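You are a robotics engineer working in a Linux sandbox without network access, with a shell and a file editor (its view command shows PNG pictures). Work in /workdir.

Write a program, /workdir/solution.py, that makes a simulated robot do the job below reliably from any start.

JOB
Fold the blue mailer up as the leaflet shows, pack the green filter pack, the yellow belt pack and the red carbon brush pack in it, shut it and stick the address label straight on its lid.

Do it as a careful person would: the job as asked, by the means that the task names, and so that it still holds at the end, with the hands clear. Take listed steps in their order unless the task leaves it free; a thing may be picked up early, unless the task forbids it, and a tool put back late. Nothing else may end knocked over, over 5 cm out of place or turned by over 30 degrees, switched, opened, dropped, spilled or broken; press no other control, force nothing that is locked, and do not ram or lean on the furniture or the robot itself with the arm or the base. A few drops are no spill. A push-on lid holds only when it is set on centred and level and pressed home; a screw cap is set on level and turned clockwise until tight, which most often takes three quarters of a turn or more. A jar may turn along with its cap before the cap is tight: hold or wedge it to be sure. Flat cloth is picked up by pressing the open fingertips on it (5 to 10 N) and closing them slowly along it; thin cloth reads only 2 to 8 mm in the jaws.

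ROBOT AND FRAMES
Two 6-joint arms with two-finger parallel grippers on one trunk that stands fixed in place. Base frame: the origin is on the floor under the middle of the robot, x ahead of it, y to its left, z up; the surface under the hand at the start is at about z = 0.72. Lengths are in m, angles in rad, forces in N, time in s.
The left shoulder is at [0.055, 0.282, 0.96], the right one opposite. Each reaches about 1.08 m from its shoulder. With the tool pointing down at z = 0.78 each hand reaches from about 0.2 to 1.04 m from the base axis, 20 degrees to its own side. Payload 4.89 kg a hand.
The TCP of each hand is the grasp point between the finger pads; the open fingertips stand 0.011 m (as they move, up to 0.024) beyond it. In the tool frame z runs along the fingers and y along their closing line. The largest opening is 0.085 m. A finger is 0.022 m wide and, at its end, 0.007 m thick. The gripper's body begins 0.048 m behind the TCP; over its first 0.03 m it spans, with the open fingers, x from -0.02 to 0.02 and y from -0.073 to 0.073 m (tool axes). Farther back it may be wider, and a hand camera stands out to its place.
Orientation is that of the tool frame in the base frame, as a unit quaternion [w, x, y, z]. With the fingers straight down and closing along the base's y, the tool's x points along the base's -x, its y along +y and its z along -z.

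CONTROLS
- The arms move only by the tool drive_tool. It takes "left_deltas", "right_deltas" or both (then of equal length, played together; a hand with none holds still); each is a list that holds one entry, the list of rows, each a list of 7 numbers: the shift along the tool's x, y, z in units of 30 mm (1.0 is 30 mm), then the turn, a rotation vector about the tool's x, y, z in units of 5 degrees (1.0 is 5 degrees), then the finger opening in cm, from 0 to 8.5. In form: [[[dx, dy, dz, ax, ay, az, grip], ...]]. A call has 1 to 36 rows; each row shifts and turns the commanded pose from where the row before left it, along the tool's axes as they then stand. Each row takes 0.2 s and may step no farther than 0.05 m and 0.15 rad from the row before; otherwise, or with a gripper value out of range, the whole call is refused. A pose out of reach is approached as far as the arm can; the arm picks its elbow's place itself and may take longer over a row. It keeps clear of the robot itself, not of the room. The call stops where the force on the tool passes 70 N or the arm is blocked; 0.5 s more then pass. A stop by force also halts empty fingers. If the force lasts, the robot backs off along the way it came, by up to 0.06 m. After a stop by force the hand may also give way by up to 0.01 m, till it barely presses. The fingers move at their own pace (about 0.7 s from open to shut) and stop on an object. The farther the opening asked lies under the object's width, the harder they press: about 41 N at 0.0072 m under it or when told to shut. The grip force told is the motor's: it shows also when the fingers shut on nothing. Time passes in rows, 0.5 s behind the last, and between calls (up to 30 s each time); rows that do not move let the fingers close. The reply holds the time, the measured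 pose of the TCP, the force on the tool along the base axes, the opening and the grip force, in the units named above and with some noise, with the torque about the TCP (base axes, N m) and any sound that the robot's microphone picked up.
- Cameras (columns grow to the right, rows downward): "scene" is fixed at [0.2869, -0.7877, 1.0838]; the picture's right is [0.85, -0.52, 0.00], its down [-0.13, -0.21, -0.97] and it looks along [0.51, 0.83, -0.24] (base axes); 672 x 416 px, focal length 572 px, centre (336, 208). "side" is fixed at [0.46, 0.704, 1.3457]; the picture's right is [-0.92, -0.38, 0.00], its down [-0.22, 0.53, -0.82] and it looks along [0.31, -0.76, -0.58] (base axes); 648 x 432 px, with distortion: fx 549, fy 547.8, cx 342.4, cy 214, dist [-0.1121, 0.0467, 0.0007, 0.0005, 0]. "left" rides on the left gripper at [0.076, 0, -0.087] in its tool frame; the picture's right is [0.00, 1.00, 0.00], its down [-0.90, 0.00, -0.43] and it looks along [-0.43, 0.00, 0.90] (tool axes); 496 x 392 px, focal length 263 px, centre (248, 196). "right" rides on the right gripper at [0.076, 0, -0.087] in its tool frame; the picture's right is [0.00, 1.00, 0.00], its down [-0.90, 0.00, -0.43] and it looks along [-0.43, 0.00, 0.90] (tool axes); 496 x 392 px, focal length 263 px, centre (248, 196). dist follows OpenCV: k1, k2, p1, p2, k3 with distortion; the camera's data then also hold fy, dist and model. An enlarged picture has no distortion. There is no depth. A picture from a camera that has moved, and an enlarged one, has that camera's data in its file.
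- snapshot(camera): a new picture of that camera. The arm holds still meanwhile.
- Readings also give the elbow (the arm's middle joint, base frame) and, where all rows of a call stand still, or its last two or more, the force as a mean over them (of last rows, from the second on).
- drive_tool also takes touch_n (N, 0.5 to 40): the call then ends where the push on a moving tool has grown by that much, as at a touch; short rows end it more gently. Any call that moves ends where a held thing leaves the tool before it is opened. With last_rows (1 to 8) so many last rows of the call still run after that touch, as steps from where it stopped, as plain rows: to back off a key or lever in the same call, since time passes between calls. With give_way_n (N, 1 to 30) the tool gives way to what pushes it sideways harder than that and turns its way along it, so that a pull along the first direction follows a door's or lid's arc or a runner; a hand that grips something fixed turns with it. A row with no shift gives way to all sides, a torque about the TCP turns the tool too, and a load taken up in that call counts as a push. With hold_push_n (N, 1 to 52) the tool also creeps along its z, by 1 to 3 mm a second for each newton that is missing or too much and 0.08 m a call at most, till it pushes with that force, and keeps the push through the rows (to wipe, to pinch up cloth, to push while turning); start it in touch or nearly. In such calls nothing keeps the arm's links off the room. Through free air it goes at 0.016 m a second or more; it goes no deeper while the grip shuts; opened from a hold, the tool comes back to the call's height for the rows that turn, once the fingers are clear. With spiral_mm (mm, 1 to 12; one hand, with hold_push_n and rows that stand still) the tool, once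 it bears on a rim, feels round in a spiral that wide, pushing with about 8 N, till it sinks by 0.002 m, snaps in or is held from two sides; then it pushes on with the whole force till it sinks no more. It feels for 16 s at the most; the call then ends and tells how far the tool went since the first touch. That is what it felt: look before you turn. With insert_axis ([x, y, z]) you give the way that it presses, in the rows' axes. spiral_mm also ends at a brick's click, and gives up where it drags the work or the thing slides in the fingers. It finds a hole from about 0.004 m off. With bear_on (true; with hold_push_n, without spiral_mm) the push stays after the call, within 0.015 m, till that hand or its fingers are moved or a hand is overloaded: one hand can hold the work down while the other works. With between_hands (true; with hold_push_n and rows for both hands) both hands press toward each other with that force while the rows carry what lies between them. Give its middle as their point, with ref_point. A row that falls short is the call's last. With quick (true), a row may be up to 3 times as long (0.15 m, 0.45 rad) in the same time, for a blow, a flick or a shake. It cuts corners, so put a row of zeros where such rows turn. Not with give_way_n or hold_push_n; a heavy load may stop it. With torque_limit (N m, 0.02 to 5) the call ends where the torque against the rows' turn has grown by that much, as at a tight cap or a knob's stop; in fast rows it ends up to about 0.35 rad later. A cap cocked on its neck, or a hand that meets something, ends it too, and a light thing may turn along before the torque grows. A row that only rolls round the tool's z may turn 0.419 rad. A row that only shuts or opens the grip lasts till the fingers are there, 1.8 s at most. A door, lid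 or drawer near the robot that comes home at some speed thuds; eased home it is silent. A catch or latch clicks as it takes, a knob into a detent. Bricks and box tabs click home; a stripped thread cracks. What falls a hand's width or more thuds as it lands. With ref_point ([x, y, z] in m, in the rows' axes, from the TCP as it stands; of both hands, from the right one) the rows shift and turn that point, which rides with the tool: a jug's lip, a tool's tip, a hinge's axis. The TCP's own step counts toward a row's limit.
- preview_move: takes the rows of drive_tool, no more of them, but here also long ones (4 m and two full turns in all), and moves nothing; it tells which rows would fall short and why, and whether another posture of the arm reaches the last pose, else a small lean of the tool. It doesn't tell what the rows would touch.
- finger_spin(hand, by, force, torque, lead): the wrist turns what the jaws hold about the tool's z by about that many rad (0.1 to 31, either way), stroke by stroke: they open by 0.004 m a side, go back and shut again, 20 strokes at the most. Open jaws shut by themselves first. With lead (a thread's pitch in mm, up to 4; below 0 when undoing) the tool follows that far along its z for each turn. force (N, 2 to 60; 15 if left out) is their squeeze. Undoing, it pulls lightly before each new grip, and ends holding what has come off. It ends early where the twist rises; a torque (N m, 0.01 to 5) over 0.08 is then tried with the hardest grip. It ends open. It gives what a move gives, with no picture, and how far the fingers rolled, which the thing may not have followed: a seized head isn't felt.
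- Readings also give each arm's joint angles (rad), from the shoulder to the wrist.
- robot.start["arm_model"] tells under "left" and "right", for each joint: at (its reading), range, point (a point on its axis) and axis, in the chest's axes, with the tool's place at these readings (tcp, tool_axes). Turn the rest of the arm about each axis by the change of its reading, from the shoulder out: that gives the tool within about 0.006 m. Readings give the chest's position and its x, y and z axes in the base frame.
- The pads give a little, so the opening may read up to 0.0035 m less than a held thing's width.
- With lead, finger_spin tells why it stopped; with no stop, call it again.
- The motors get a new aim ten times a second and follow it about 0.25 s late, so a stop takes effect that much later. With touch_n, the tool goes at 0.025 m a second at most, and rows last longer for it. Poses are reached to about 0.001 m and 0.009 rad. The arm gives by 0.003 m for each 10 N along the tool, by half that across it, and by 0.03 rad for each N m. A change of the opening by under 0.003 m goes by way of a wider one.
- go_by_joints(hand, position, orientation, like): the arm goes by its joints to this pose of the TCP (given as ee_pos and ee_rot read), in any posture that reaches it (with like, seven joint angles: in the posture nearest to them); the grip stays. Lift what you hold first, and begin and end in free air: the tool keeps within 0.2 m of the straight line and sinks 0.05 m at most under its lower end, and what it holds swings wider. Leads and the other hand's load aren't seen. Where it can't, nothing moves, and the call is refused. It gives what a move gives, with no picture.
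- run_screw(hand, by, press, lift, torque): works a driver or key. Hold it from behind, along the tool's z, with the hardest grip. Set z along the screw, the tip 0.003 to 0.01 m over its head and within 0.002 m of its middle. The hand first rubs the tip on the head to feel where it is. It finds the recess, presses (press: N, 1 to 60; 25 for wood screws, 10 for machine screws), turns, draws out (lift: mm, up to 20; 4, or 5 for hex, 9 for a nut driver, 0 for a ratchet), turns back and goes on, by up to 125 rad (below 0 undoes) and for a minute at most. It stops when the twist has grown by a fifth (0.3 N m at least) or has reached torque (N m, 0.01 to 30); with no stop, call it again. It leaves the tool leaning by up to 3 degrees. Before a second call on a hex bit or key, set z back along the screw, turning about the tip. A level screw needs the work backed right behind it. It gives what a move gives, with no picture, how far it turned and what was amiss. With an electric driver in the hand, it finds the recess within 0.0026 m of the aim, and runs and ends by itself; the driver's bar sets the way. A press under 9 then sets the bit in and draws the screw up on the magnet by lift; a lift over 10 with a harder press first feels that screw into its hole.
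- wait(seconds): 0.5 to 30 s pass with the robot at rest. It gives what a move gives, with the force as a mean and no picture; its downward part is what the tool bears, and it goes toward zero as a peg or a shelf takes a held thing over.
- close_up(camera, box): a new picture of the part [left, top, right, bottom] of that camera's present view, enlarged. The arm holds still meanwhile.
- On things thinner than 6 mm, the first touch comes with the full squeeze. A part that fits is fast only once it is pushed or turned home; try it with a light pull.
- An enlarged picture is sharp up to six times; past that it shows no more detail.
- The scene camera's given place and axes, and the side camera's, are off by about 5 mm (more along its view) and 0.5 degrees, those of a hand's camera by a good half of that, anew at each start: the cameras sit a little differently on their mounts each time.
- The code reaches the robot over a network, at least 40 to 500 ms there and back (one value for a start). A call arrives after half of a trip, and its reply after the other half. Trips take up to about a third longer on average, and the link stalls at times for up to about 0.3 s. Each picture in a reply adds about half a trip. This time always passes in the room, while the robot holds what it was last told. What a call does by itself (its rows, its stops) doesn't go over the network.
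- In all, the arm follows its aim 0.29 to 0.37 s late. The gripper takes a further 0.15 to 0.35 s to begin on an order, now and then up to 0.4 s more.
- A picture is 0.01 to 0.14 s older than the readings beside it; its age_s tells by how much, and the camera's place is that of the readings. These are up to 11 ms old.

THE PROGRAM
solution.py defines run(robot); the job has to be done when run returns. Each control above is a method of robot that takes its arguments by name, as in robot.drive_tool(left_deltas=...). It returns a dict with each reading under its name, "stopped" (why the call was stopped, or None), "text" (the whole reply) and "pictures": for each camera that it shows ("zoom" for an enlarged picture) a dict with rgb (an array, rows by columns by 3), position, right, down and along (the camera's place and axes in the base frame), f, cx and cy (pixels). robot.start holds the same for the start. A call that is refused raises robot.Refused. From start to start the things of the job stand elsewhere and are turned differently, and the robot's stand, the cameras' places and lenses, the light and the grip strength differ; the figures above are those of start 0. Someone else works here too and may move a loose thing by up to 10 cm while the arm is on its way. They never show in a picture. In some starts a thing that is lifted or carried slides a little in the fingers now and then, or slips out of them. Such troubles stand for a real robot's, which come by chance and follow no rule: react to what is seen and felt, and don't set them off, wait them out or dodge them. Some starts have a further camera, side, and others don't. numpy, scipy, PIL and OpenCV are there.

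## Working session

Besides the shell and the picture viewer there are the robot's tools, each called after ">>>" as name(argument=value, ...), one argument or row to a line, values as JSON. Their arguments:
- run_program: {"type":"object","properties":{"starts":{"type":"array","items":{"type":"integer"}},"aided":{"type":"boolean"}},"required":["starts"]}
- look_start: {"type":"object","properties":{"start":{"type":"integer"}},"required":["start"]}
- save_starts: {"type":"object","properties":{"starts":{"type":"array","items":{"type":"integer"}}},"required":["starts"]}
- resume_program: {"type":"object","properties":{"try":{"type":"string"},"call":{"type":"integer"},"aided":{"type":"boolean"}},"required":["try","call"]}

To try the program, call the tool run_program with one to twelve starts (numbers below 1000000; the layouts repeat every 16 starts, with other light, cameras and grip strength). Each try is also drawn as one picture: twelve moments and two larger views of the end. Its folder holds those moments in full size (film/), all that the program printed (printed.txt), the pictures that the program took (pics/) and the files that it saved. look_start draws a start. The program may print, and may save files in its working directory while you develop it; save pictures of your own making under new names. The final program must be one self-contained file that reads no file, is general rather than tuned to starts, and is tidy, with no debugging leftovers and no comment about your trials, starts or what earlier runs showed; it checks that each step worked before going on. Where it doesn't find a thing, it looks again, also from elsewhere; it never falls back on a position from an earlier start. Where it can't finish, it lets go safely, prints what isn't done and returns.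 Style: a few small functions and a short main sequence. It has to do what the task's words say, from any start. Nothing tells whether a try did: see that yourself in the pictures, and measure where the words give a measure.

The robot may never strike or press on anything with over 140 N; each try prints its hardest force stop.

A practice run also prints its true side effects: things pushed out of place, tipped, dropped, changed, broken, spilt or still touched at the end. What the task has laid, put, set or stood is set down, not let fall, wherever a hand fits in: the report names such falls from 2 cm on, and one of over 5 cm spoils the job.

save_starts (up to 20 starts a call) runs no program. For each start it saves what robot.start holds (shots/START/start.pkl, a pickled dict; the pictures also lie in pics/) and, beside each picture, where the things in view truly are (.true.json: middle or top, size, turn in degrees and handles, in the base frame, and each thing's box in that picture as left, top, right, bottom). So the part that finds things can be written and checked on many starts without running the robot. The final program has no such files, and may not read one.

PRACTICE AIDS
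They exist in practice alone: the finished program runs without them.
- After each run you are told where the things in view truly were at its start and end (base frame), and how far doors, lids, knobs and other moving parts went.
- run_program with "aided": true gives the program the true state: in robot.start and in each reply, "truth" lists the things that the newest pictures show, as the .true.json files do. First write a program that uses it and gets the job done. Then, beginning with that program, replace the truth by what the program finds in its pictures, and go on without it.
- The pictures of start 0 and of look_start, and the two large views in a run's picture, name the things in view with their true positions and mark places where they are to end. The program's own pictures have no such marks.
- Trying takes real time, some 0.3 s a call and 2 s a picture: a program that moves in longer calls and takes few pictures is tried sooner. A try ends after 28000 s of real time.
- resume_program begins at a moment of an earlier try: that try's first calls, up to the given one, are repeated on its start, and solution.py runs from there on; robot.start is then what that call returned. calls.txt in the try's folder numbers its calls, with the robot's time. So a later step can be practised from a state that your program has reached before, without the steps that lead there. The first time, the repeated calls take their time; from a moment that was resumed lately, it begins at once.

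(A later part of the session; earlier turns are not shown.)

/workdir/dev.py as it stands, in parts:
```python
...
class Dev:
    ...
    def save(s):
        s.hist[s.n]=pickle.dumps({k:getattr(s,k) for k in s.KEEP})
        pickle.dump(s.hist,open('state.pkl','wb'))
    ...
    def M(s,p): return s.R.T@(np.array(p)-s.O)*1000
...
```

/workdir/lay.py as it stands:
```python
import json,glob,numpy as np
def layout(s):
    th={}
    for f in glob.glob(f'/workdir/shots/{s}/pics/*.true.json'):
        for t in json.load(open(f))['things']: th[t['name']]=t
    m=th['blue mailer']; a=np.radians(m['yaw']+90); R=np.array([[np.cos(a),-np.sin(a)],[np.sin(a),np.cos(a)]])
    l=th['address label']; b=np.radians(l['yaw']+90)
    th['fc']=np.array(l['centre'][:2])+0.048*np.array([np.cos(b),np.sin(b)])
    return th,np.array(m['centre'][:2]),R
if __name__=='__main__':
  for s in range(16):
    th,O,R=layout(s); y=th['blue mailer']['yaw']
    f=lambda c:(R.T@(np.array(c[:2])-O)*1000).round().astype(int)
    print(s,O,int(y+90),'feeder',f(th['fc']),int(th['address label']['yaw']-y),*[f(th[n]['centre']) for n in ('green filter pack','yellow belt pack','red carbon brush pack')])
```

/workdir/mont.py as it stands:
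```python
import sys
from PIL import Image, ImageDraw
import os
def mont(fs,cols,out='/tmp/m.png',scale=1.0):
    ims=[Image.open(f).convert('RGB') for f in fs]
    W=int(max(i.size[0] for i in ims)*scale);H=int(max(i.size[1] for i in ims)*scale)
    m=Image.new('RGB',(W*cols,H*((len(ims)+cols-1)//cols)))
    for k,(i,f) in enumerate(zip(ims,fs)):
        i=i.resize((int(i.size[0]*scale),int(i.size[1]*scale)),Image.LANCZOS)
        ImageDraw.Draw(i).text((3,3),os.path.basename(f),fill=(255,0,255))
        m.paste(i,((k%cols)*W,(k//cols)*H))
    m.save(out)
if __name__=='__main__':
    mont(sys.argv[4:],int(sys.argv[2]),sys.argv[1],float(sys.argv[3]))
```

```bash
cd /workdir; cat geo.py
```

```text
import numpy as np, cv2
from scipy.spatial.transform import Rotation as Rot
np.set_printoptions(precision=1,suppress=True,linewidth=170)
def S(a): return np.sin(np.radians(a))
def C(a): return np.cos(np.radians(a))
def rx(d): return np.array([[1,0,0],[0,C(d),-S(d)],[0,S(d),C(d)]])
def ry(d): return np.array([[C(d),0,S(d)],[0,1,0],[-S(d),0,C(d)]])
def rz(d): return np.array([[C(d),-S(d),0],[S(d),C(d),0],[0,0,1]])
DOWN=np.diag([-1.,1.,-1.]); Z=np.array([0,0,1.])
def lean(lu,lv,roll=0): return rx(-lv)@ry(lu)@rz(roll)@DOWN
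def span(a,b,st): return np.linspace(a,b,int(np.ceil(abs(b-a)/st))+1)
def rect(u0,u1,v0,v1): return [(u0,v0),(u1,v0),(u1,v1),(u0,v1)]
EAR=[(57.3,95.7),(57.3,141),(61,144.7),(99,144.7),(113.5,120),(114.7,95.7)]
WING=[(120,87.5),(126,105),(137,120),(163,142.5),(194.5,142.5),(214,87.5)]
TUCK=[(221.5,-83),(261,-83),(274,-78),(279,-65),(279,65),(274,78),(261,83),(221.5,83)]
PANELS={'base':(None,0,0,rect(-53.7,53.7,-98.5,98.5)),'front':('base',0,-53.7,rect(-116.7,-53.7,-95.7,95.7)),'back':('base',0,53.7,rect(53.7,117.5,-95.7,95.7)),
 'lid':('back',0,117.5,rect(117.5,221.5,-87.5,87.5)),'tuck':('lid',0,221.5,TUCK)}
for s,n in((1,'L'),(-1,'R')):
    m=lambda P,su=1:[(su*u,s*v) for u,v in P]
    PANELS.update({n+'fe':('front',1,s*95.7,m(EAR,-1)),n+'be':('back',1,s*95.7,m(EAR)),n+'wing':('lid',1,s*87.5,m(WING)),
     n+'out':('base',1,s*98.5,m(rect(-55.3,55.3,98.5,162.2))),n+'top':(n+'out',1,s*162.2,m(rect(-51,51,162.2,168.8))),n+'in':(n+'top',1,s*168.8,m(rect(-48.3,48.3,168.8,230.5)))})
def frames(A):
    F={}
    for n,(par,ax,at,_) in PANELS.items():
        if par is None: F[n]=(np.eye(3),np.array([0,0,1.5])); continue
        a=A.get(n,0)*np.sign(at); R=ry(-a) if ax==0 else rx(a); p=np.eye(3)[ax]*at
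        F[n]=(F[par][0]@R,F[par][0]@(p-R@p)+F[par][1])
    return F
def place(A,n,u,v,t=0):
    R,o=frames(A)[n]; return R@np.array([u,v,t],float)+o
def _samples(P,st=5):
    P=np.array(P,float); E=np.vstack([a+np.linspace(0,1,int(np.linalg.norm(b-a)/2.5)+1,endpoint=False)[:,None]*(b-a) for a,b in zip(P,np.roll(P,-1,0))])
    G=np.array([(u,v) for u in np.arange(P[:,0].min(),P[:,0].max(),st) for v in np.arange(P[:,1].min(),P[:,1].max(),st) if cv2.pointPolygonTest(P.astype('f4'),(u,v),False)>0])
    X=np.vstack([E,G]); return np.c_[X,np.zeros(len(X))]
SAMP={n:_samples(p[3]) for n,p in PANELS.items()}
def cloud(A,names=None):
    F=frames(A); return {n:SAMP[n]@F[n][0].T+F[n][1] for n in (names or PANELS)}
def tipl(g): return np.interp(g,[0,20,40,60,85],[23.8,23.8,22.4,19,10.7])
def _box(x,y,h,x0,x1,y0,y1,h0,h1):
    d=np.stack([np.maximum(x0-x,x-x1),np.maximum(y0-y,y-y1),np.maximum(h0-h,h-h1)])
    return np.sqrt((np.maximum(d,0)**2).sum(0))+np.minimum(d.max(0),0)
def sdf(P,tip,R,g=0):
    """distances of points to (fingers, rest of the hand); g in mm"""
    Q=(P-tip)@R; x,y,h=Q[:,0],np.abs(Q[:,1]),-Q[:,2]; H=h+23.8-tipl(g); k=g/2
    fin=np.minimum(_box(x,y,h,-11,11,k,k+6.5,0,38),_box(x,y,h,-11,11,k,k+12,7,40))
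    out=np.interp(h,[38,45,80,105,118],[12+k,33+.42*g,62+.13*g,55,38])
    link=_box(x,(y-out)*0.8,h,-19.5,19.5,-999,0,40,110); link=np.maximum(link,np.minimum(k-y,72-H)) if g>0 else link
    body=_box(0*x,np.hypot(x,y),H,-1,1,-99,38,112,215)*1.0; r=np.hypot(x,y)
    body=np.hypot(np.maximum(r-np.where(H>166,42,38),0),np.maximum(np.maximum(112-H,H-315),0))+np.minimum(np.maximum(r-38,112-H),0)*(H<315)
    rest=np.minimum.reduce([link,body,_box(x,y,H,62,100,-20,20,100,140),_box(x,y,H,30,80,-12,12,125,148),_box(x,y,H,-55,-31,-18,18,101,142)])
    return fin,rest
def hull(tip,R,g=0):
    k=g/2; dh=23.8-tipl(g)
    P=[(x,s*y,h) for s in(1,-1) for x,y,h in[(a*11,k+6.5,0) for a in(1,-1)]+[(a*11,k+12,7) for a in(1,-1)]+[(a*19.5,33+.42*g,45) for a in(1,-1)]+[(a*19.5,62+.13*g,80) for a in(1,-1)]
       +[(100,20,100-dh),(100,20,140-dh),(62,20,100-dh),(-55,18,101-dh),(-55,18,142-dh)]]+[(42*C(a),42*S(a),h-dh) for a in range(0,360,30) for h in(112,215,310)]
    return tip+(np.array(P,float)*[1,1,-1])@R.T
def clear(A,tip,R,g=0,touch=(),extra=None,cl=None):
    """least clearance (mm), with what; fingers may touch the panels in `touch`"""
    best=(99,'')
    for n,P in (cl or cloud(A)).items():
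        f,r=sdf(P,tip,R,g); best=min(best,(r.min()-1.5,n))
        if n not in touch: best=min(best,(f.min()-1.5,n+'/f'))
    return min(best,(hull(tip,R,g)[8 if g<0 else 0:,2][[4,5,6,7,8,9,10,11,12]+list(range(17,62))].min(),'table'))
CORNERS=np.array([(x,y*s,-z) for x in(-11,11) for s in(-1,1) for y,z in((6.5,0),(12,7))],float)
def poke(p,n,R,along=None):
    P=CORNERS@R.T; k=P@n; c=(np.exp(k)@P)/np.exp(k).sum()
    return p-n*k.max()-(0 if along is None else along*(c@along))
def children(n):
    out=[n]
    for k,p in PANELS.items():
        if p[0] in out: out.append(k)
    return out
def dense(path,st=4):
    out=[]
    for (p,R,g),(q,Q,k) in zip(path,path[1:]):
        rv=Rot.from_matrix(R.T@Q).as_rotvec(); n=int(max(1,np.linalg.norm(np.array(q)-p)/st,np.linalg.norm(rv)/0.05))
        out+=[(np.array(p)+(np.array(q)-p)*t,R@Rot.from_rotvec(rv*t).as_matrix(),g+(k-g)*t) for t in np.linspace(0,1,n,endpoint=False)]
    return out+[path[-1]]
def sim(path,A,hinges=(),touch=(),every=4,ignore=(),lim={},rest=None):
    """quasi-static: fingers push the first hinge that is under its limit"""
    A=dict(A); rep=[]; worst=(99,''); env=0
    for i,(p,R,g) in enumerate(dense(path)):
        dist=lambda:min(sdf(P,p,R,g)[0].min() for P in cloud(A,touch).values())-1.5
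        if touch:
            k=0
            while dist()<0 and k<40:
                h=[x for x in hinges if A.get(x,0)<lim.get(x,180)]
                if not h: break
                A[h[0]]=A.get(h[0],0)+0.5; k+=1
            gap=dist()
        else: gap=0
        c=clear(A,p,R,g,(*touch,*ignore)); worst=min(worst,c); H=hull(p,R,g); low=H[H[:,2]<90]
        if len(low): env=max(env,np.abs(low[:,1]).max())
        if i%every==0: rep.append('/'.join(f'{A.get(h,0):.0f}' for h in hinges)+(f'~{gap:.0f}' if abs(gap)>1.2 else '')+f':{c[0]:.0f}{c[1] if c[0]<12 else ""}')
    print(*rep,'\n  => worst',f'{worst[0]:.1f}',worst[1],'end',{h:A.get(h,0) for h in hinges},f'envelope {env:.0f}'); return A
```

```bash
cd /workdir; python3 top.py
```

```text
(no output)
```

View /tmp/m.png

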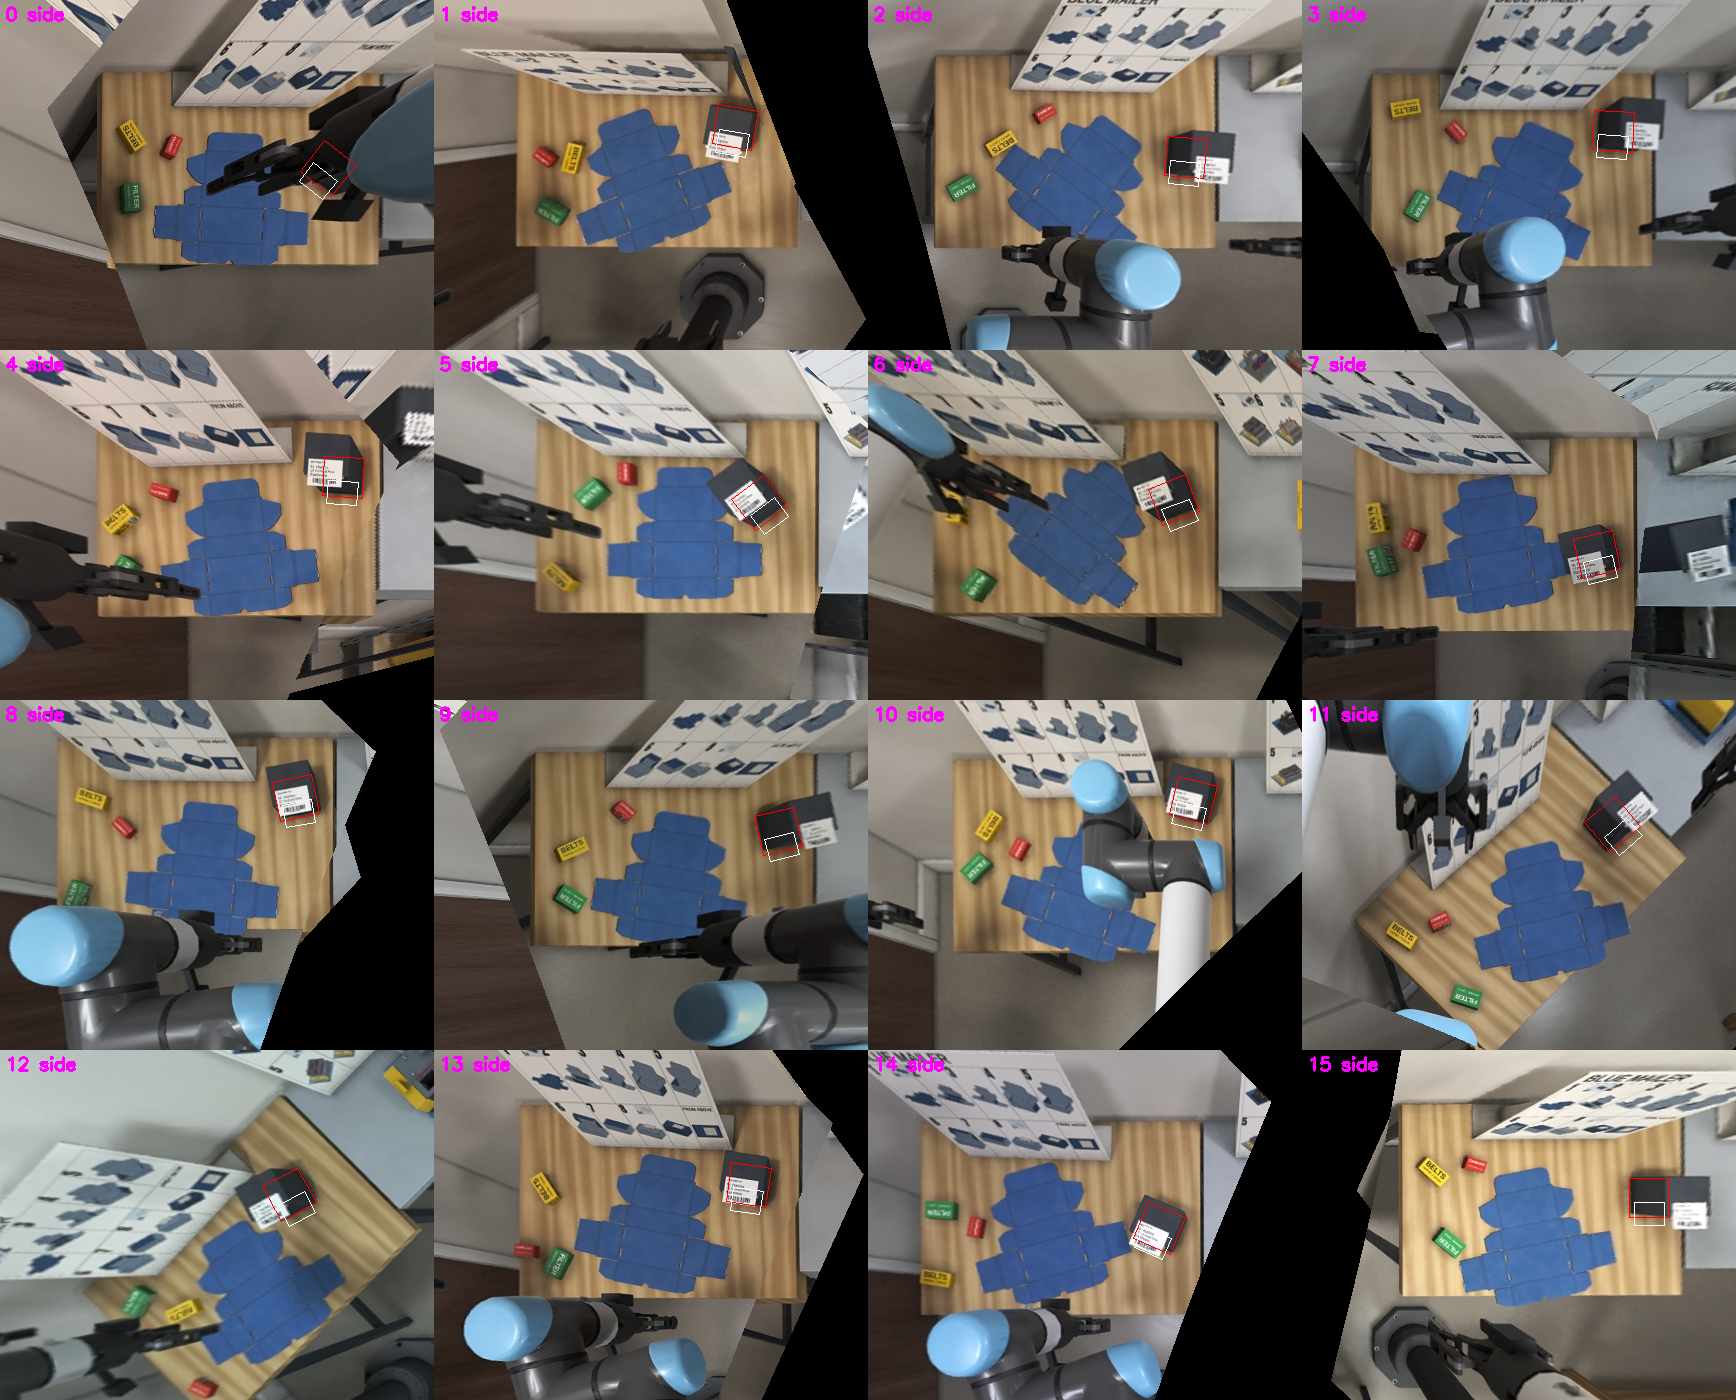

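```bash
cd /workdir; python3 mont.py /tmp/m.png 8 0.45 $(for s in $(seq 0 15); do echo shots/$s/pics/000_left.png shots/$s/pics/000_right.png; done); python3 - <<'E'
import pickle,numpy as np
for s in range(16):
    st=pickle.load(open(f'/workdir/shots/{s}/start.pkl','rb')); p=st['pictures']
    print(s,st['left_ee_pos'],st['right_ee_pos'],st['chest position'],[(k,p[k]['rgb'].shape[:2],round(p[k]['f'])) for k in ('left','right')], 'dist' in p['left'], np.round(p['scene']['position'],2))
print({k:v for k,v in p['left'].items() if k!='rgb'})
E
```

```text
0 [0.6468, 0.2629, 0.9918] [0.6494, -0.3051, 1.0458] [0.0001, -0.0001, 0.9602] [('left', (392, 496), 263), ('right', (392, 496), 263)] False [ 0.29 -0.79  1.08]
1 [0.6544, 0.2766, 1.0083] [0.5984, -0.252, 1.014] [0.0001, -0.0001, 0.96] [('left', (392, 496), 263), ('right', (392, 496), 263)] False [ 0.21 -0.6   1.08]
2 [0.6275, 0.2791, 0.9775] [0.6413, -0.1761, 0.9997] [0.0001, -0.0002, 0.9598] [('left', (392, 496), 263), ('right', (392, 496), 263)] False [0.44 0.83 1.05]
3 [0.5256, 0.3522, 0.9901] [0.6139, -0.1461, 0.9742] [-0.0002, -0.0, 0.96] [('left', (392, 496), 263), ('right', (392, 496), 263)] False [0.47 0.91 1.07]
4 [0.5282, 0.1878, 0.9863] [0.5556, -0.232, 0.9961] [0.0001, -0.0001, 0.9601] [('left', (392, 496), 263), ('right', (392, 496), 263)] False [0.17 0.6  1.08]
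5 [0.5729, 0.2222, 1.0328] [0.6644, -0.2558, 1.0266] [-0.0, -0.0001, 0.9602] [('left', (392, 496), 263), ('right', (392, 496), 263)] False [0.66 0.75 1.11]
6 [0.596, 0.3954, 0.971] [0.6792, -0.1796, 0.9742] [0.0, 0.0001, 0.9601] [('left', (392, 496), 263), ('right', (392, 496), 263)] False [ 0.29 -0.7   1.2 ]
7 [0.6122, 0.354, 1.0576] [0.5528, -0.0933, 1.046] [-0.0, 0.0, 0.9601] [('left', (392, 496), 263), ('right', (392, 496), 263)] False [0.59 0.93 1.07]
8 [0.6351, 0.3915, 1.0291] [0.6114, -0.2101, 1.0227] [0.0002, -0.0001, 0.9599] [('left', (392, 496), 263), ('right', (392, 496), 263)] False [ 0.2  -0.58  1.06]
9 [0.5491, 0.2861, 1.049] [0.6692, -0.2441, 1.0296] [-0.0, 0.0002, 0.9601] [('left', (392, 496), 263), ('right', (392, 496), 263)] False [ 0.65 -0.94  1.1 ]
10 [0.5827, 0.2599, 1.0527] [0.6936, -0.2898, 1.0381] [-0.0, -0.0001, 0.9601] [('left', (392, 496), 263), ('right', (392, 496), 263)] False [ 0.21 -0.62  1.2 ]
11 [0.5933, 0.2266, 1.0607] [0.6802, -0.2941, 1.045] [0.0001, -0.0, 0.96] [('left', (392, 496), 263), ('right', (392, 496), 263)] False [ 1.04 -0.97  1.05]
12 [0.5931, 0.1664, 0.9613] [0.6092, -0.3004, 0.9855] [-0.0001, 0.0, 0.96] [('left', (392, 496), 263), ('right', (392, 496), 263)] False [ 0.86 -0.92  1.24]
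13 [0.6163, 0.2993, 1.0082] [0.5421, -0.1427, 0.9585] [-0.0001, 0.0, 0.9599] [('left', (392, 496), 263), ('right', (392, 496), 263)] False [ 0.28 -1.07  1.21]
14 [0.5547, 0.4422, 1.0099] [0.5508, -0.1042, 0.9612] [-0.0001, -0.0, 0.9599] [('left', (392, 496), 263), ('right', (392, 496), 263)] False [ 0.54 -0.71  1.06]
15 [0.6954, 0.3785, 1.0264] [0.7168, -0.3677, 0.9836] [-0.0001, -0.0001, 0.96] [('left', (392, 496), 263), ('right', (392, 496), 263)] False [0.29 0.68 1.18]
{'position': array([0.6184, 0.379 , 1.1128]), 'right': array([0.0017, 1.    , 0.0012]), 'down': array([ 0.9022, -0.002 ,  0.4312]), 'along': array([ 4.312e-01,  4.000e-04, -9.022e-01]), 'f': 262.6, 'cx': 248.0, 'cy': 196.0, 'age_s': 0.019}
```

View /tmp/m.png

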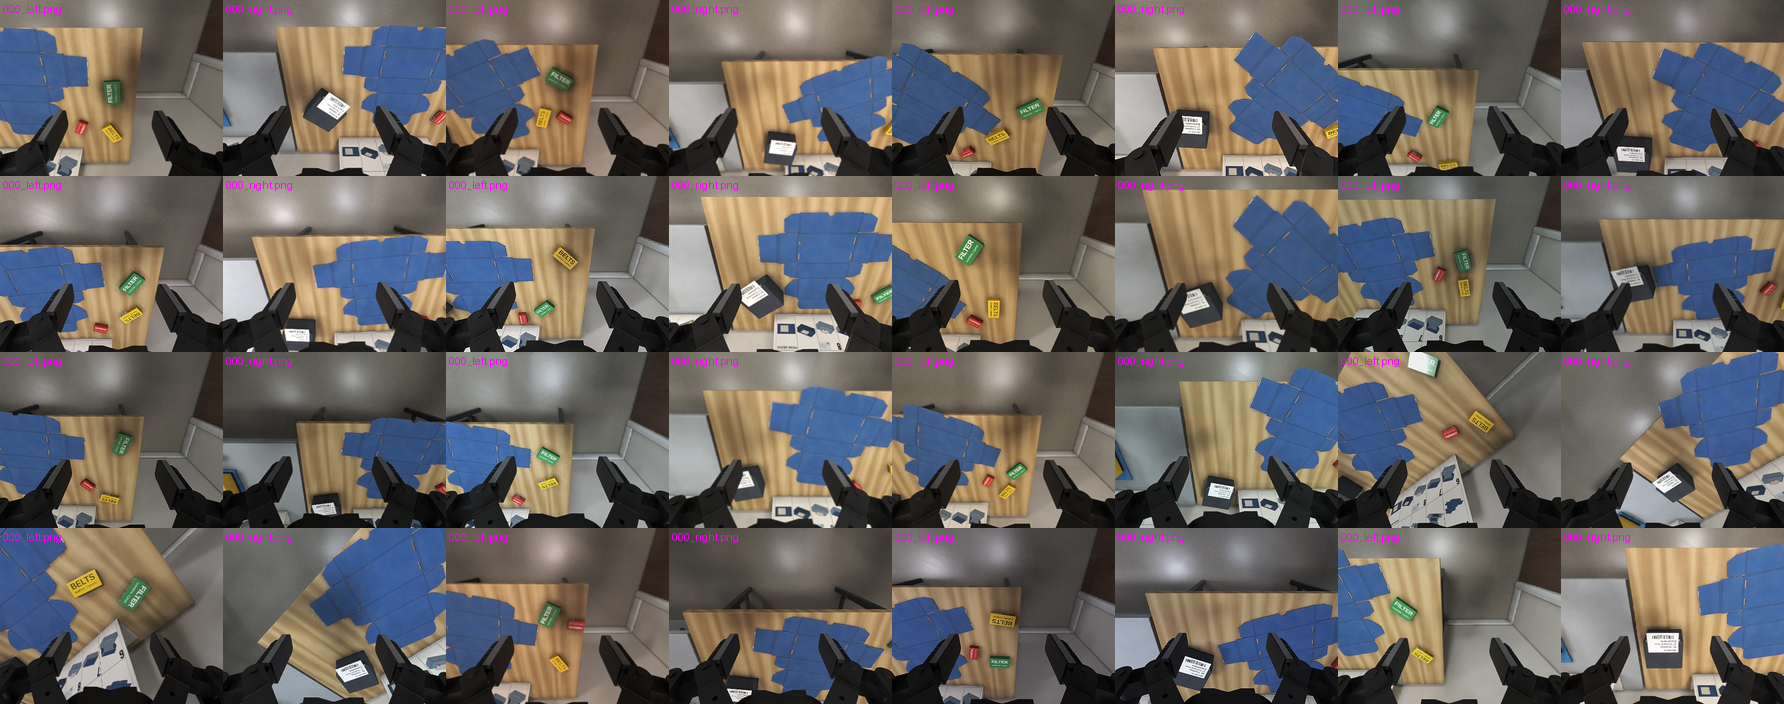

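>>> save_starts(
  starts=[16,17,18,19,20,21,22,23,24,25,26,27,28,29,30,31,32,33,34,35],
)

```text
shots/16: start.pkl, pics/000_scene.true.json, pics/000_right.true.json, pics/000_left.true.json, pics/000_side.true.json
shots/17: start.pkl, pics/000_scene.true.json, pics/000_right.true.json, pics/000_left.true.json, pics/000_side.true.json
shots/18: start.pkl, pics/000_scene.true.json, pics/000_right.true.json, pics/000_left.true.json, pics/000_side.true.json
shots/19: start.pkl, pics/000_scene.true.json, pics/000_right.true.json, pics/000_left.true.json, pics/000_side.true.json
shots/20: start.pkl, pics/000_scene.true.json, pics/000_right.true.json, pics/000_left.true.json, pics/000_side.true.json
shots/21: start.pkl, pics/000_scene.true.json, pics/000_right.true.json, pics/000_left.true.json, pics/000_side.true.json
shots/22: start.pkl, pics/000_scene.true.json, pics/000_right.true.json, pics/000_left.true.json, pics/000_side.true.json
shots/23: start.pkl, pics/000_scene.true.json, pics/000_right.true.json, pics/000_left.true.json, pics/000_side.true.json
shots/24: start.pkl, pics/000_scene.true.json, pics/000_right.true.json, pics/000_left.true.json, pics/000_side.true.json
shots/25: start.pkl, pics/000_scene.true.json, pics/000_right.true.json, pics/000_left.true.json, pics/000_side.true.json
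shots/26: start.pkl, pics/000_scene.true.json, pics/000_right.true.json, pics/000_left.true.json, pics/000_side.true.json
shots/27: start.pkl, pics/000_scene.true.json, pics/000_right.true.json, pics/000_left.true.json, pics/000_side.true.json
shots/28: start.pkl, pics/000_scene.true.json, pics/000_right.true.json, pics/000_left.true.json, pics/000_side.true.json
shots/29: start.pkl, pics/000_scene.true.json, pics/000_right.true.json, pics/000_left.true.json, pics/000_side.true.json
shots/30: start.pkl, pics/000_scene.true.json, pics/000_right.true.json, pics/000_left.true.json, pics/000_side.true.json
shots/31: start.pkl, pics/000_scene.true.json, pics/000_right.true.json, pics/000_left.true.json, pics/000_side.true.json
shots/32: start.pkl, pics/000_scene.true.json, pics/000_right.true.json, pics/000_left.true.json, pics/000_side.true.json
shots/33: start.pkl, pics/000_scene.true.json, pics/000_right.true.json, pics/000_left.true.json, pics/000_side.true.json
shots/34: start.pkl, pics/000_scene.true.json, pics/000_right.true.json, pics/000_left.true.json, pics/000_side.true.json
shots/35: start.pkl, pics/000_scene.true.json, pics/000_right.true.json, pics/000_left.true.json, pics/000_side.true.json
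```

```bash
cd /workdir
python3 - <<'E'
import pickle,numpy as np,cv2,json,glob
from lay import layout
np.set_printoptions(precision=2,suppress=True,linewidth=200)
sizes=set()
rows={}
for s in range(36):
    st=pickle.load(open(f'shots/{s}/start.pkl','rb')); th,O,R=layout(s)
    sizes.add(tuple((n,tuple(th[n]['size']),round(th[n]['centre'][2],3)) for n in ('blue mailer','green filter pack','yellow belt pack','red carbon brush pack','address label')))
    if s>=16:
        o=layout(s%16)[1]
        if np.abs(o-O).max()>0.002 or s<18: print('layout differs',s,O,o,'side' in st['pictures'])
    for h in('left','right'):
        c=st['pictures'][h]; hsv=cv2.cvtColor(c['rgb'],cv2.COLOR_RGB2HSV_FULL).astype(float)*[360/256,1/255,1/255]
        def samp(name,P):
            d=P-c['position']; z=d@c['along']; u=c['cx']+c['f']*(d@c['right'])/z; v=c['cy']+c['f']*(d@c['down'])/z
            ok=(u>0)&(u<495)&(v>0)&((v<215)|((abs(u-248)<60)&(v<340)))
            if ok.mean()<0.7: return
            x=hsv[v[ok].astype(int),u[ok].astype(int)]; x[:,0]=(x[:,0]+60)%360-60
            rows.setdefault(name,[]).append(np.r_[s,np.median(x,0),np.percentile(x[:,1],[10,90])])
        g=np.array([(a,b) for a in np.linspace(-.4,.4,12) for b in np.linspace(-.4,.4,12)])
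        for n in ('blue mailer','green filter pack','yellow belt pack','red carbon brush pack','address label'):
            t=th[n]; a=np.radians(t['yaw']); M=np.array([[np.cos(a),-np.sin(a)],[np.sin(a),np.cos(a)]])
            samp(n,np.c_[g*t['size'][:2]@M.T+t['centre'][:2],np.full(len(g),t['foot_top_z'][1])])
        samp('wood',np.c_[(g*[.05,.05]+[.11,.17 if h=='left' else -.17])@R.T+O,np.full(len(g),.72)])
        samp('floor',np.c_[(g*[.03,.2]+[-.17,0])@R.T+O,np.full(len(g),.72)])
print(sizes)
for n,r in rows.items():
    r=np.array(r); print(n,len(r)); print(np.percentile(r[:,1:],[0,5,50,95,100],axis=0).T.round(2).tolist())
print(st['arm_model']['right'])
E
```

```text
layout differs 16 [ 0.68 -0.04] [ 0.68 -0.04] True
layout differs 17 [ 0.74 -0.01] [ 0.74 -0.01] True
{(('blue mailer', (0.196, 0.107, 0.003), 0.721), ('green filter pack', (0.082, 0.05, 0.018), 0.729), ('yellow belt pack', (0.086, 0.042, 0.017), 0.728), ('red carbon brush pack', (0.058, 0.036, 0.018), 0.729), ('address label', (0.09, 0.07, 0.0), 0.795))}
blue mailer 31
[[215.16, 215.16, 217.97, 219.38, 219.38], [0.49, 0.52, 0.57, 0.61, 0.69], [0.45, 0.47, 0.55, 0.69, 0.76], [0.46, 0.49, 0.55, 0.59, 0.67], [0.51, 0.54, 0.58, 0.63, 0.71]]
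green filter pack 34
[[80.16, 112.18, 130.78, 139.22, 144.84], [0.01, 0.33, 0.43, 0.53, 0.54], [0.35, 0.38, 0.5, 0.63, 0.94], [0.01, 0.08, 0.14, 0.2, 0.24], [0.2, 0.4, 0.52, 0.58, 0.58]]
yellow belt pack 29
[[40.78, 42.19, 45.0, 50.06, 53.44], [0.67, 0.69, 0.76, 0.8, 0.81], [0.61, 0.65, 0.84, 0.95, 1.0], [0.51, 0.54, 0.65, 0.75, 0.76], [0.83, 0.87, 1.0, 1.0, 1.0]]
address label 13
[[-15.47, -6.19, 35.16, 205.59, 208.12], [0.0, 0.0, 0.05, 0.08, 0.08], [0.8, 0.84, 0.95, 0.99, 1.0], [0.0, 0.0, 0.02, 0.05, 0.05], [0.02, 0.02, 0.06, 0.12, 0.14]]
wood 44
[[32.34, 33.75, 35.16, 41.98, 66.09], [0.24, 0.35, 0.4, 0.49, 0.53], [0.49, 0.57, 0.67, 0.81, 0.85], [0.21, 0.3, 0.38, 0.45, 0.49], [0.29, 0.38, 0.45, 0.55, 0.83]]
floor 43
[[19.69, 24.82, 35.16, 60.47, 119.53], [0.03, 0.03, 0.16, 0.44, 0.47], [0.2, 0.25, 0.44, 0.74, 0.75], [0.01, 0.02, 0.11, 0.37, 0.45], [0.04, 0.11, 0.35, 0.49, 0.5]]
red carbon brush pack 14
[[1.41, 1.41, 2.81, 5.62, 5.62], [0.52, 0.59, 0.66, 0.71, 0.72], [0.53, 0.57, 0.67, 0.78, 0.8], [0.32, 0.33, 0.37, 0.46, 0.47], [0.69, 0.69, 0.74, 0.76, 0.76]]
{'at': [0.11711, 0.41137, 0.0, 1.50901, 1.92056, 1.5708, 0.11764], 'range': [[-2.96706, 2.96706], [-1.65806, 1.95477], [0.0, 0.0], [0.03491, 2.86234], [-1.15192, 4.76475], [-2.96706, 2.96706], [-3.05433, 3.05433]], 'point': [[0.06, -0.42, 0.0], [0.0439, -0.2829, 0.0], [0.0439, -0.2829, 0.0], [0.228, -0.3932, 0.3895], [0.5937, -0.3501, 0.2552], [0.5789, -0.224, 0.2552], [0.6782, -0.2123, 0.1552]], 'axis': [[0.0, 0.0, 1.0], [-0.1169, 0.9931, 0.0], [0.0, 0.0, 0.0], [-0.1169, 0.9931, 0.0], [0.1169, -0.9931, 0.0], [-0.9931, -0.1169, 0.0], [0.0, 0.0, -1.0]], 'slides': [False, False, False, False, False, False, False], 'tcp': [0.6782, -0.2123, 0.0132], 'tool_axes': [[-1.0, 0.0004, 0.0], [0.0004, 1.0, 0.0], [0.0, 0.0, -1.0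]]}
```

```bash
cd /workdir; for r in 030 031 032 033 034 036 038 041; do echo "== $r"; tail -n +3 runs/${r}_*/solution.py | cut -c1-330; done; for r in 030 031; do cut -c1-190 runs/${r}_*/log.txt; done
```

```text
== 030
def run(robot):
    d=Dev(robot)
    drag(d,-45); d.look(); front(d); d.look(); back(d)
== 031
def run(robot):
    d=Dev(robot,(30,45))
    pinch(d,-1); ears(d,1); unpinch(d,-1); go(d,'right',[(V(-20,-200,120),lean(0,-30),0)])
    pinch(d,1); ears(d,-1); nudge(d,-1); side(d,-1); lock(d,-1)
== 032
def run(robot):
    d=Dev(robot,(31,80)); sv=-1; h='right'; L=dict(p=(0,sv*90,45),half=0.08,**SC)
    go(d,h,[straddle(sv,g) for g in (12,12,12,16,16,20,25,30)],pad=3,tag='open'); d.look(**L)
    go(d,h,[straddle(sv,30,80)],tag='up'); d.look(**L)
    R=lean(-8,0); go(d,h,[(V(-6,sv*95,80),R,0)]*4+[(V(-6,sv*95,72),R,0)],pad=1)
    for z in (67,64,61,58,55):
        go(d,h,[(V(-6,sv*95,z),R,0,0.002)],pad=2,tag=f'press {z}'); d.look(**L)
    go(d,h,[(V(-6,sv*60,110),R,0)],pad=2,tag='up'); d.look(**{**L,'cams':('scene','side','left')})
== 033
def run(robot):
    d=Dev(robot,(32,99))
    go(d,'right',[(V(-30,-120,120),lean(0,-15,45),45)]); unpinch(d,1); go(d,'left',[(V(-60,200,120),lean(-20,0),0)])
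    pinch(d,-1); side(d,1); lock(d,1); unpinch(d,-1); go(d,'right',[(V(-60,-230,160),lean(0,-15,90),45)]); d.look()
    for n in PACKS: pack(d,n)
== 034
def run(robot):
    d=Dev(robot,(33,110))
    lock(d,1); unpinch(d,-1); go(d,'right',[(V(-60,-230,160),lean(0,-15,90),45)]); d.look()
    for n in PACKS: pack(d,n)
== 036
def run(robot):
    d=Dev(robot,(34,124))
    for n in PACKS: pack(d,n)
    go(d,'left',[(V(-60,200,150),lean(-10,0),0)]); d.look()
    pinch(d,-1); wing(d,1)
== 038
def run(robot):
    d=Dev(robot,(36,166))
    brace(d,1); unpinch(d,-1); go(d,'right',[(V(-40,-200,170),lean(0,-30),0)])
    wing(d,-1,145); d.look(p=(40,0,110)); tuck(d,-1); d.look(p=(40,0,110))
== 041
def run(robot):
    d=Dev(robot,(34,124))
    for n in PACKS: pack(d,n)
    go(d,'left',[(V(-60,200,150),lean(-10,0),0)]); d.look()
    pinch(d,-1); wing(d,1,145)
    brace(d,1); unpinch(d,-1); go(d,'right',[(V(-40,-200,170),lean(0,-30),0)])
    wing(d,-1,145); d.look(p=(40,0,110)); tuck(d,-1); lid(d,-1); d.look()
#2 t=4.8 push L tip[ 9.1 18.6  3. ] F[-4.3  1.2 11.3] g81.5
#3 t=7.3 drag L tip[-33.6  19.1   2.3] F[ 2.9 -0.7  7.4] g81.5
   #7 ANG  (bw~175) (fw~0) | base [-34.  -1.   1.] -92.0 0 real 20
#8 t=14.5 hold L tip[58.3 25.2  9.1] F[-3.6 -0.3 21.1] g66.8
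#10 t=23.7 front R tip[ -8.9 -50.1  47.7] F[-1.4  0.3  2.2] g0.1
   press 4:5.0[ 4.5  0.5 15.8] 10:0.5[11.   0.7 19.3]
   #14 ANG  (bw~1) FW=149 LFE=-35 RFE=-35 | base [ 1. -1.  1.] -91.0 0 real 65
   (held thing left) stopped in row 3 (left hand): the held t
   #19 ANG  (bw~1) FW=86 LFE=-14 RFE=-14 | base [ 1. -1.  2.] -91.0 0 real 80
#21 t=46.8 pinch R tip[-54.  -49.9  32.8] F[0.1 0.6 0.4] g2.7
#22 t=49.1 tilt R tip[-54.3 -64.5  65.8] F[-0.4 -0.1 -0.1] g2.7
   #23 ANG  (bw~69) FW=88 LFE=-14 RFE=-14 RIW=3 ROW=7 RWT=3 | base [-0. -7. 48.] -91.0 17 real 102
   #27 ANG  (bw~34) FW=86 RFE=-14 | base [-0. -0.  9.] -92.0 8 real 118
#28 t=61.1 hold R tip[ -8.  -20.5   5.2] F[-3.5 -2.6 22.8] g83.2
#29 t=65.6 arc L tip[ 40.   71.1 181.3] F[ 0.7 -0.9  1.1] g0.0
   #31 ANG  BW=43 FW=86 LFE=-14 RFE=-14 | base [ 2. -1.  1.] -93.0 0 real 145
   (held thing left) stopped in row 3 (right hand): the held 
#35 t=77.7 hold R tip[   0.5 -215.3    2.7] F[-5.3  1.9 31.9] g68.3
#36 t=83.6 over L tip[14.5 31.  60. ] F[ 0.  -0.1  1.6] g0.0
   press 4:2.9[ 0.4 -2.1 17.2] 8:-0.0[-2.8 -1.4 20.6]
   #40 ANG  BW=150 FW=84 LBE=-33 RBE=-33 | base [ 3. -1.  1.] -93.0 0 real 180
   (held thing left) stopped in row 3 (right hand): the held 
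   #45 ANG  LBE=-13 RBE=-13 RFE=-14 | base [-0. -1.  2.] -93.0 0 real 197
#46 t=104.2 pinch R tip[-54.1 -50.   31.1] F[-1.1  0.   0.3] g2.6
#48 t=113.8 back ear L tip[32.4 65.8 17.1] F[ 0.1 -0.4  0.7] g0.2
   #50 ANG  BW=74 FW=90 LBE=86 LFE=-14 RFE=-14 | base [-1. -0.  2.] -93.0 0 real 233
#51 t=124.6 front ear L tip[-30.   78.2  33.7] F[-0.4  1.1 -0.6] g0.2
   #53 ANG  BW=75 FW=90 LBE=86 LFE=82 RFE=-14 | base [-1. -0.  2.] -93.0 0 real 257
#56 t=138.6 pinch L tip[-52.4  52.1  31.4] F[ 0.9 -0.3  1.3] g2.7
#58 t=147.4 back ear R tip[ 30.1 -61.5  18.9] F[-0.8  1.1 -0.1] g0.0
   #60 ANG  FW=90 LBE=86 LFE=82 RBE=84 RFE=-14 | base [ 1. -0.  2.] -93.0 0 real 292
#61 t=158.2 front ear R tip[-31.1 -73.7  35.1] F[ 0.8 -0.6 -0.1] g0.0
   #63 ANG  FW=90 LBE=86 LFE=82 RBE=84 RFE=87 | base [ 1. -0.  2.] -93.0 0 real 311
   #65 ANG  BW=85 FW=90 LBE=86 LFE=82 RFE=87 | base [ 1. -0.  2.] -93.0 0 real 325
#67 t=173.4 tilt L tip[-52.1  59.   38.7] F[0.5 0.3 0.2] g2.7
   #69 ANG  BW=84 FW=90 LBE=86 LFE=81 LOW=9 RFE=87 | base [ 1.  2. 18.] -93.0 9 real 340
#70 t=178.0 level L tip[-53.   52.9  31.7] F[0.9 0.  2.5] g3.5
#71 t=185.9 roll R tip[ -5.9 -75.1  68.1] F[-0.4 -0.   0.7] g50.2
   #72 ANG  FW=90 LBE=86 LFE=81 RBE=90 RFE=90 RIW=11 ROW=90 RWT=80 | base [-0.  1.  2.] -93.0 0 real 363
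#73 t=188.3 down R tip[ -5.8 -74.6  32.2] F[-0.4  1.5  0.5] g50.2
   #74 ANG  BW=83 FW=90 LBE=86 LFE=81 RBE=90 RFE=90 RIW=42 ROW=90 RWT=88 | base [-0.  1.  2.] -93.0 0 real 369
#75 t=191.8 pinch 25 R tip[ -5.6 -86.6  32.1] F[-0.1 -0.8 -0.8] g24.7
   #76 ANG  FW=90 LBE=86 LFE=81 RBE=89 RFE=90 RIW=66 ROW=90 RWT=90 | base [-0.  1.  2.] -93.0 0 real 377
#77 t=194.5 pinch 13 R tip[ -5.  -90.7  31.9] F[0.4 2.5 2. ] g17.6
   #78 ANG  FW=90 LBE=86 LFE=81 RBE=89 RFE=89 RIW=83 ROW=89 RWT=84 | base [-0.  1.  2.] -93.0 0 real 383
#79 t=196.4 pinch 8 R tip[ -5.6 -94.8  33.1] F[-0.7  1.2  5. ] g9.5
   #80 ANG  FW=90 LBE=86 LFE=81 RBE=90 RFE=90 RIW=108 ROW=90 RWT=72 | base [-0.  1.  1.] -93.0 0 real 389
```

```bash
cd /workdir; ls runs/041_start0/film | tail -5; ls runs/00[2-5]*/pics | head -40; python3 -c "
from PIL import Image
im=Image.open('runs/041_start0/film.png'); print(im.size); w,h=im.size
im.crop((0,int(h*0.55),w,h)).save('/tmp/m.png')"
```

```text
07_374s.png
08_395s.png
09_395s.png
10_421s.png
11_422s.png
(1280, 1000)ls: cannot access 'runs/00[2-5]*/pics': No such file or directory
```

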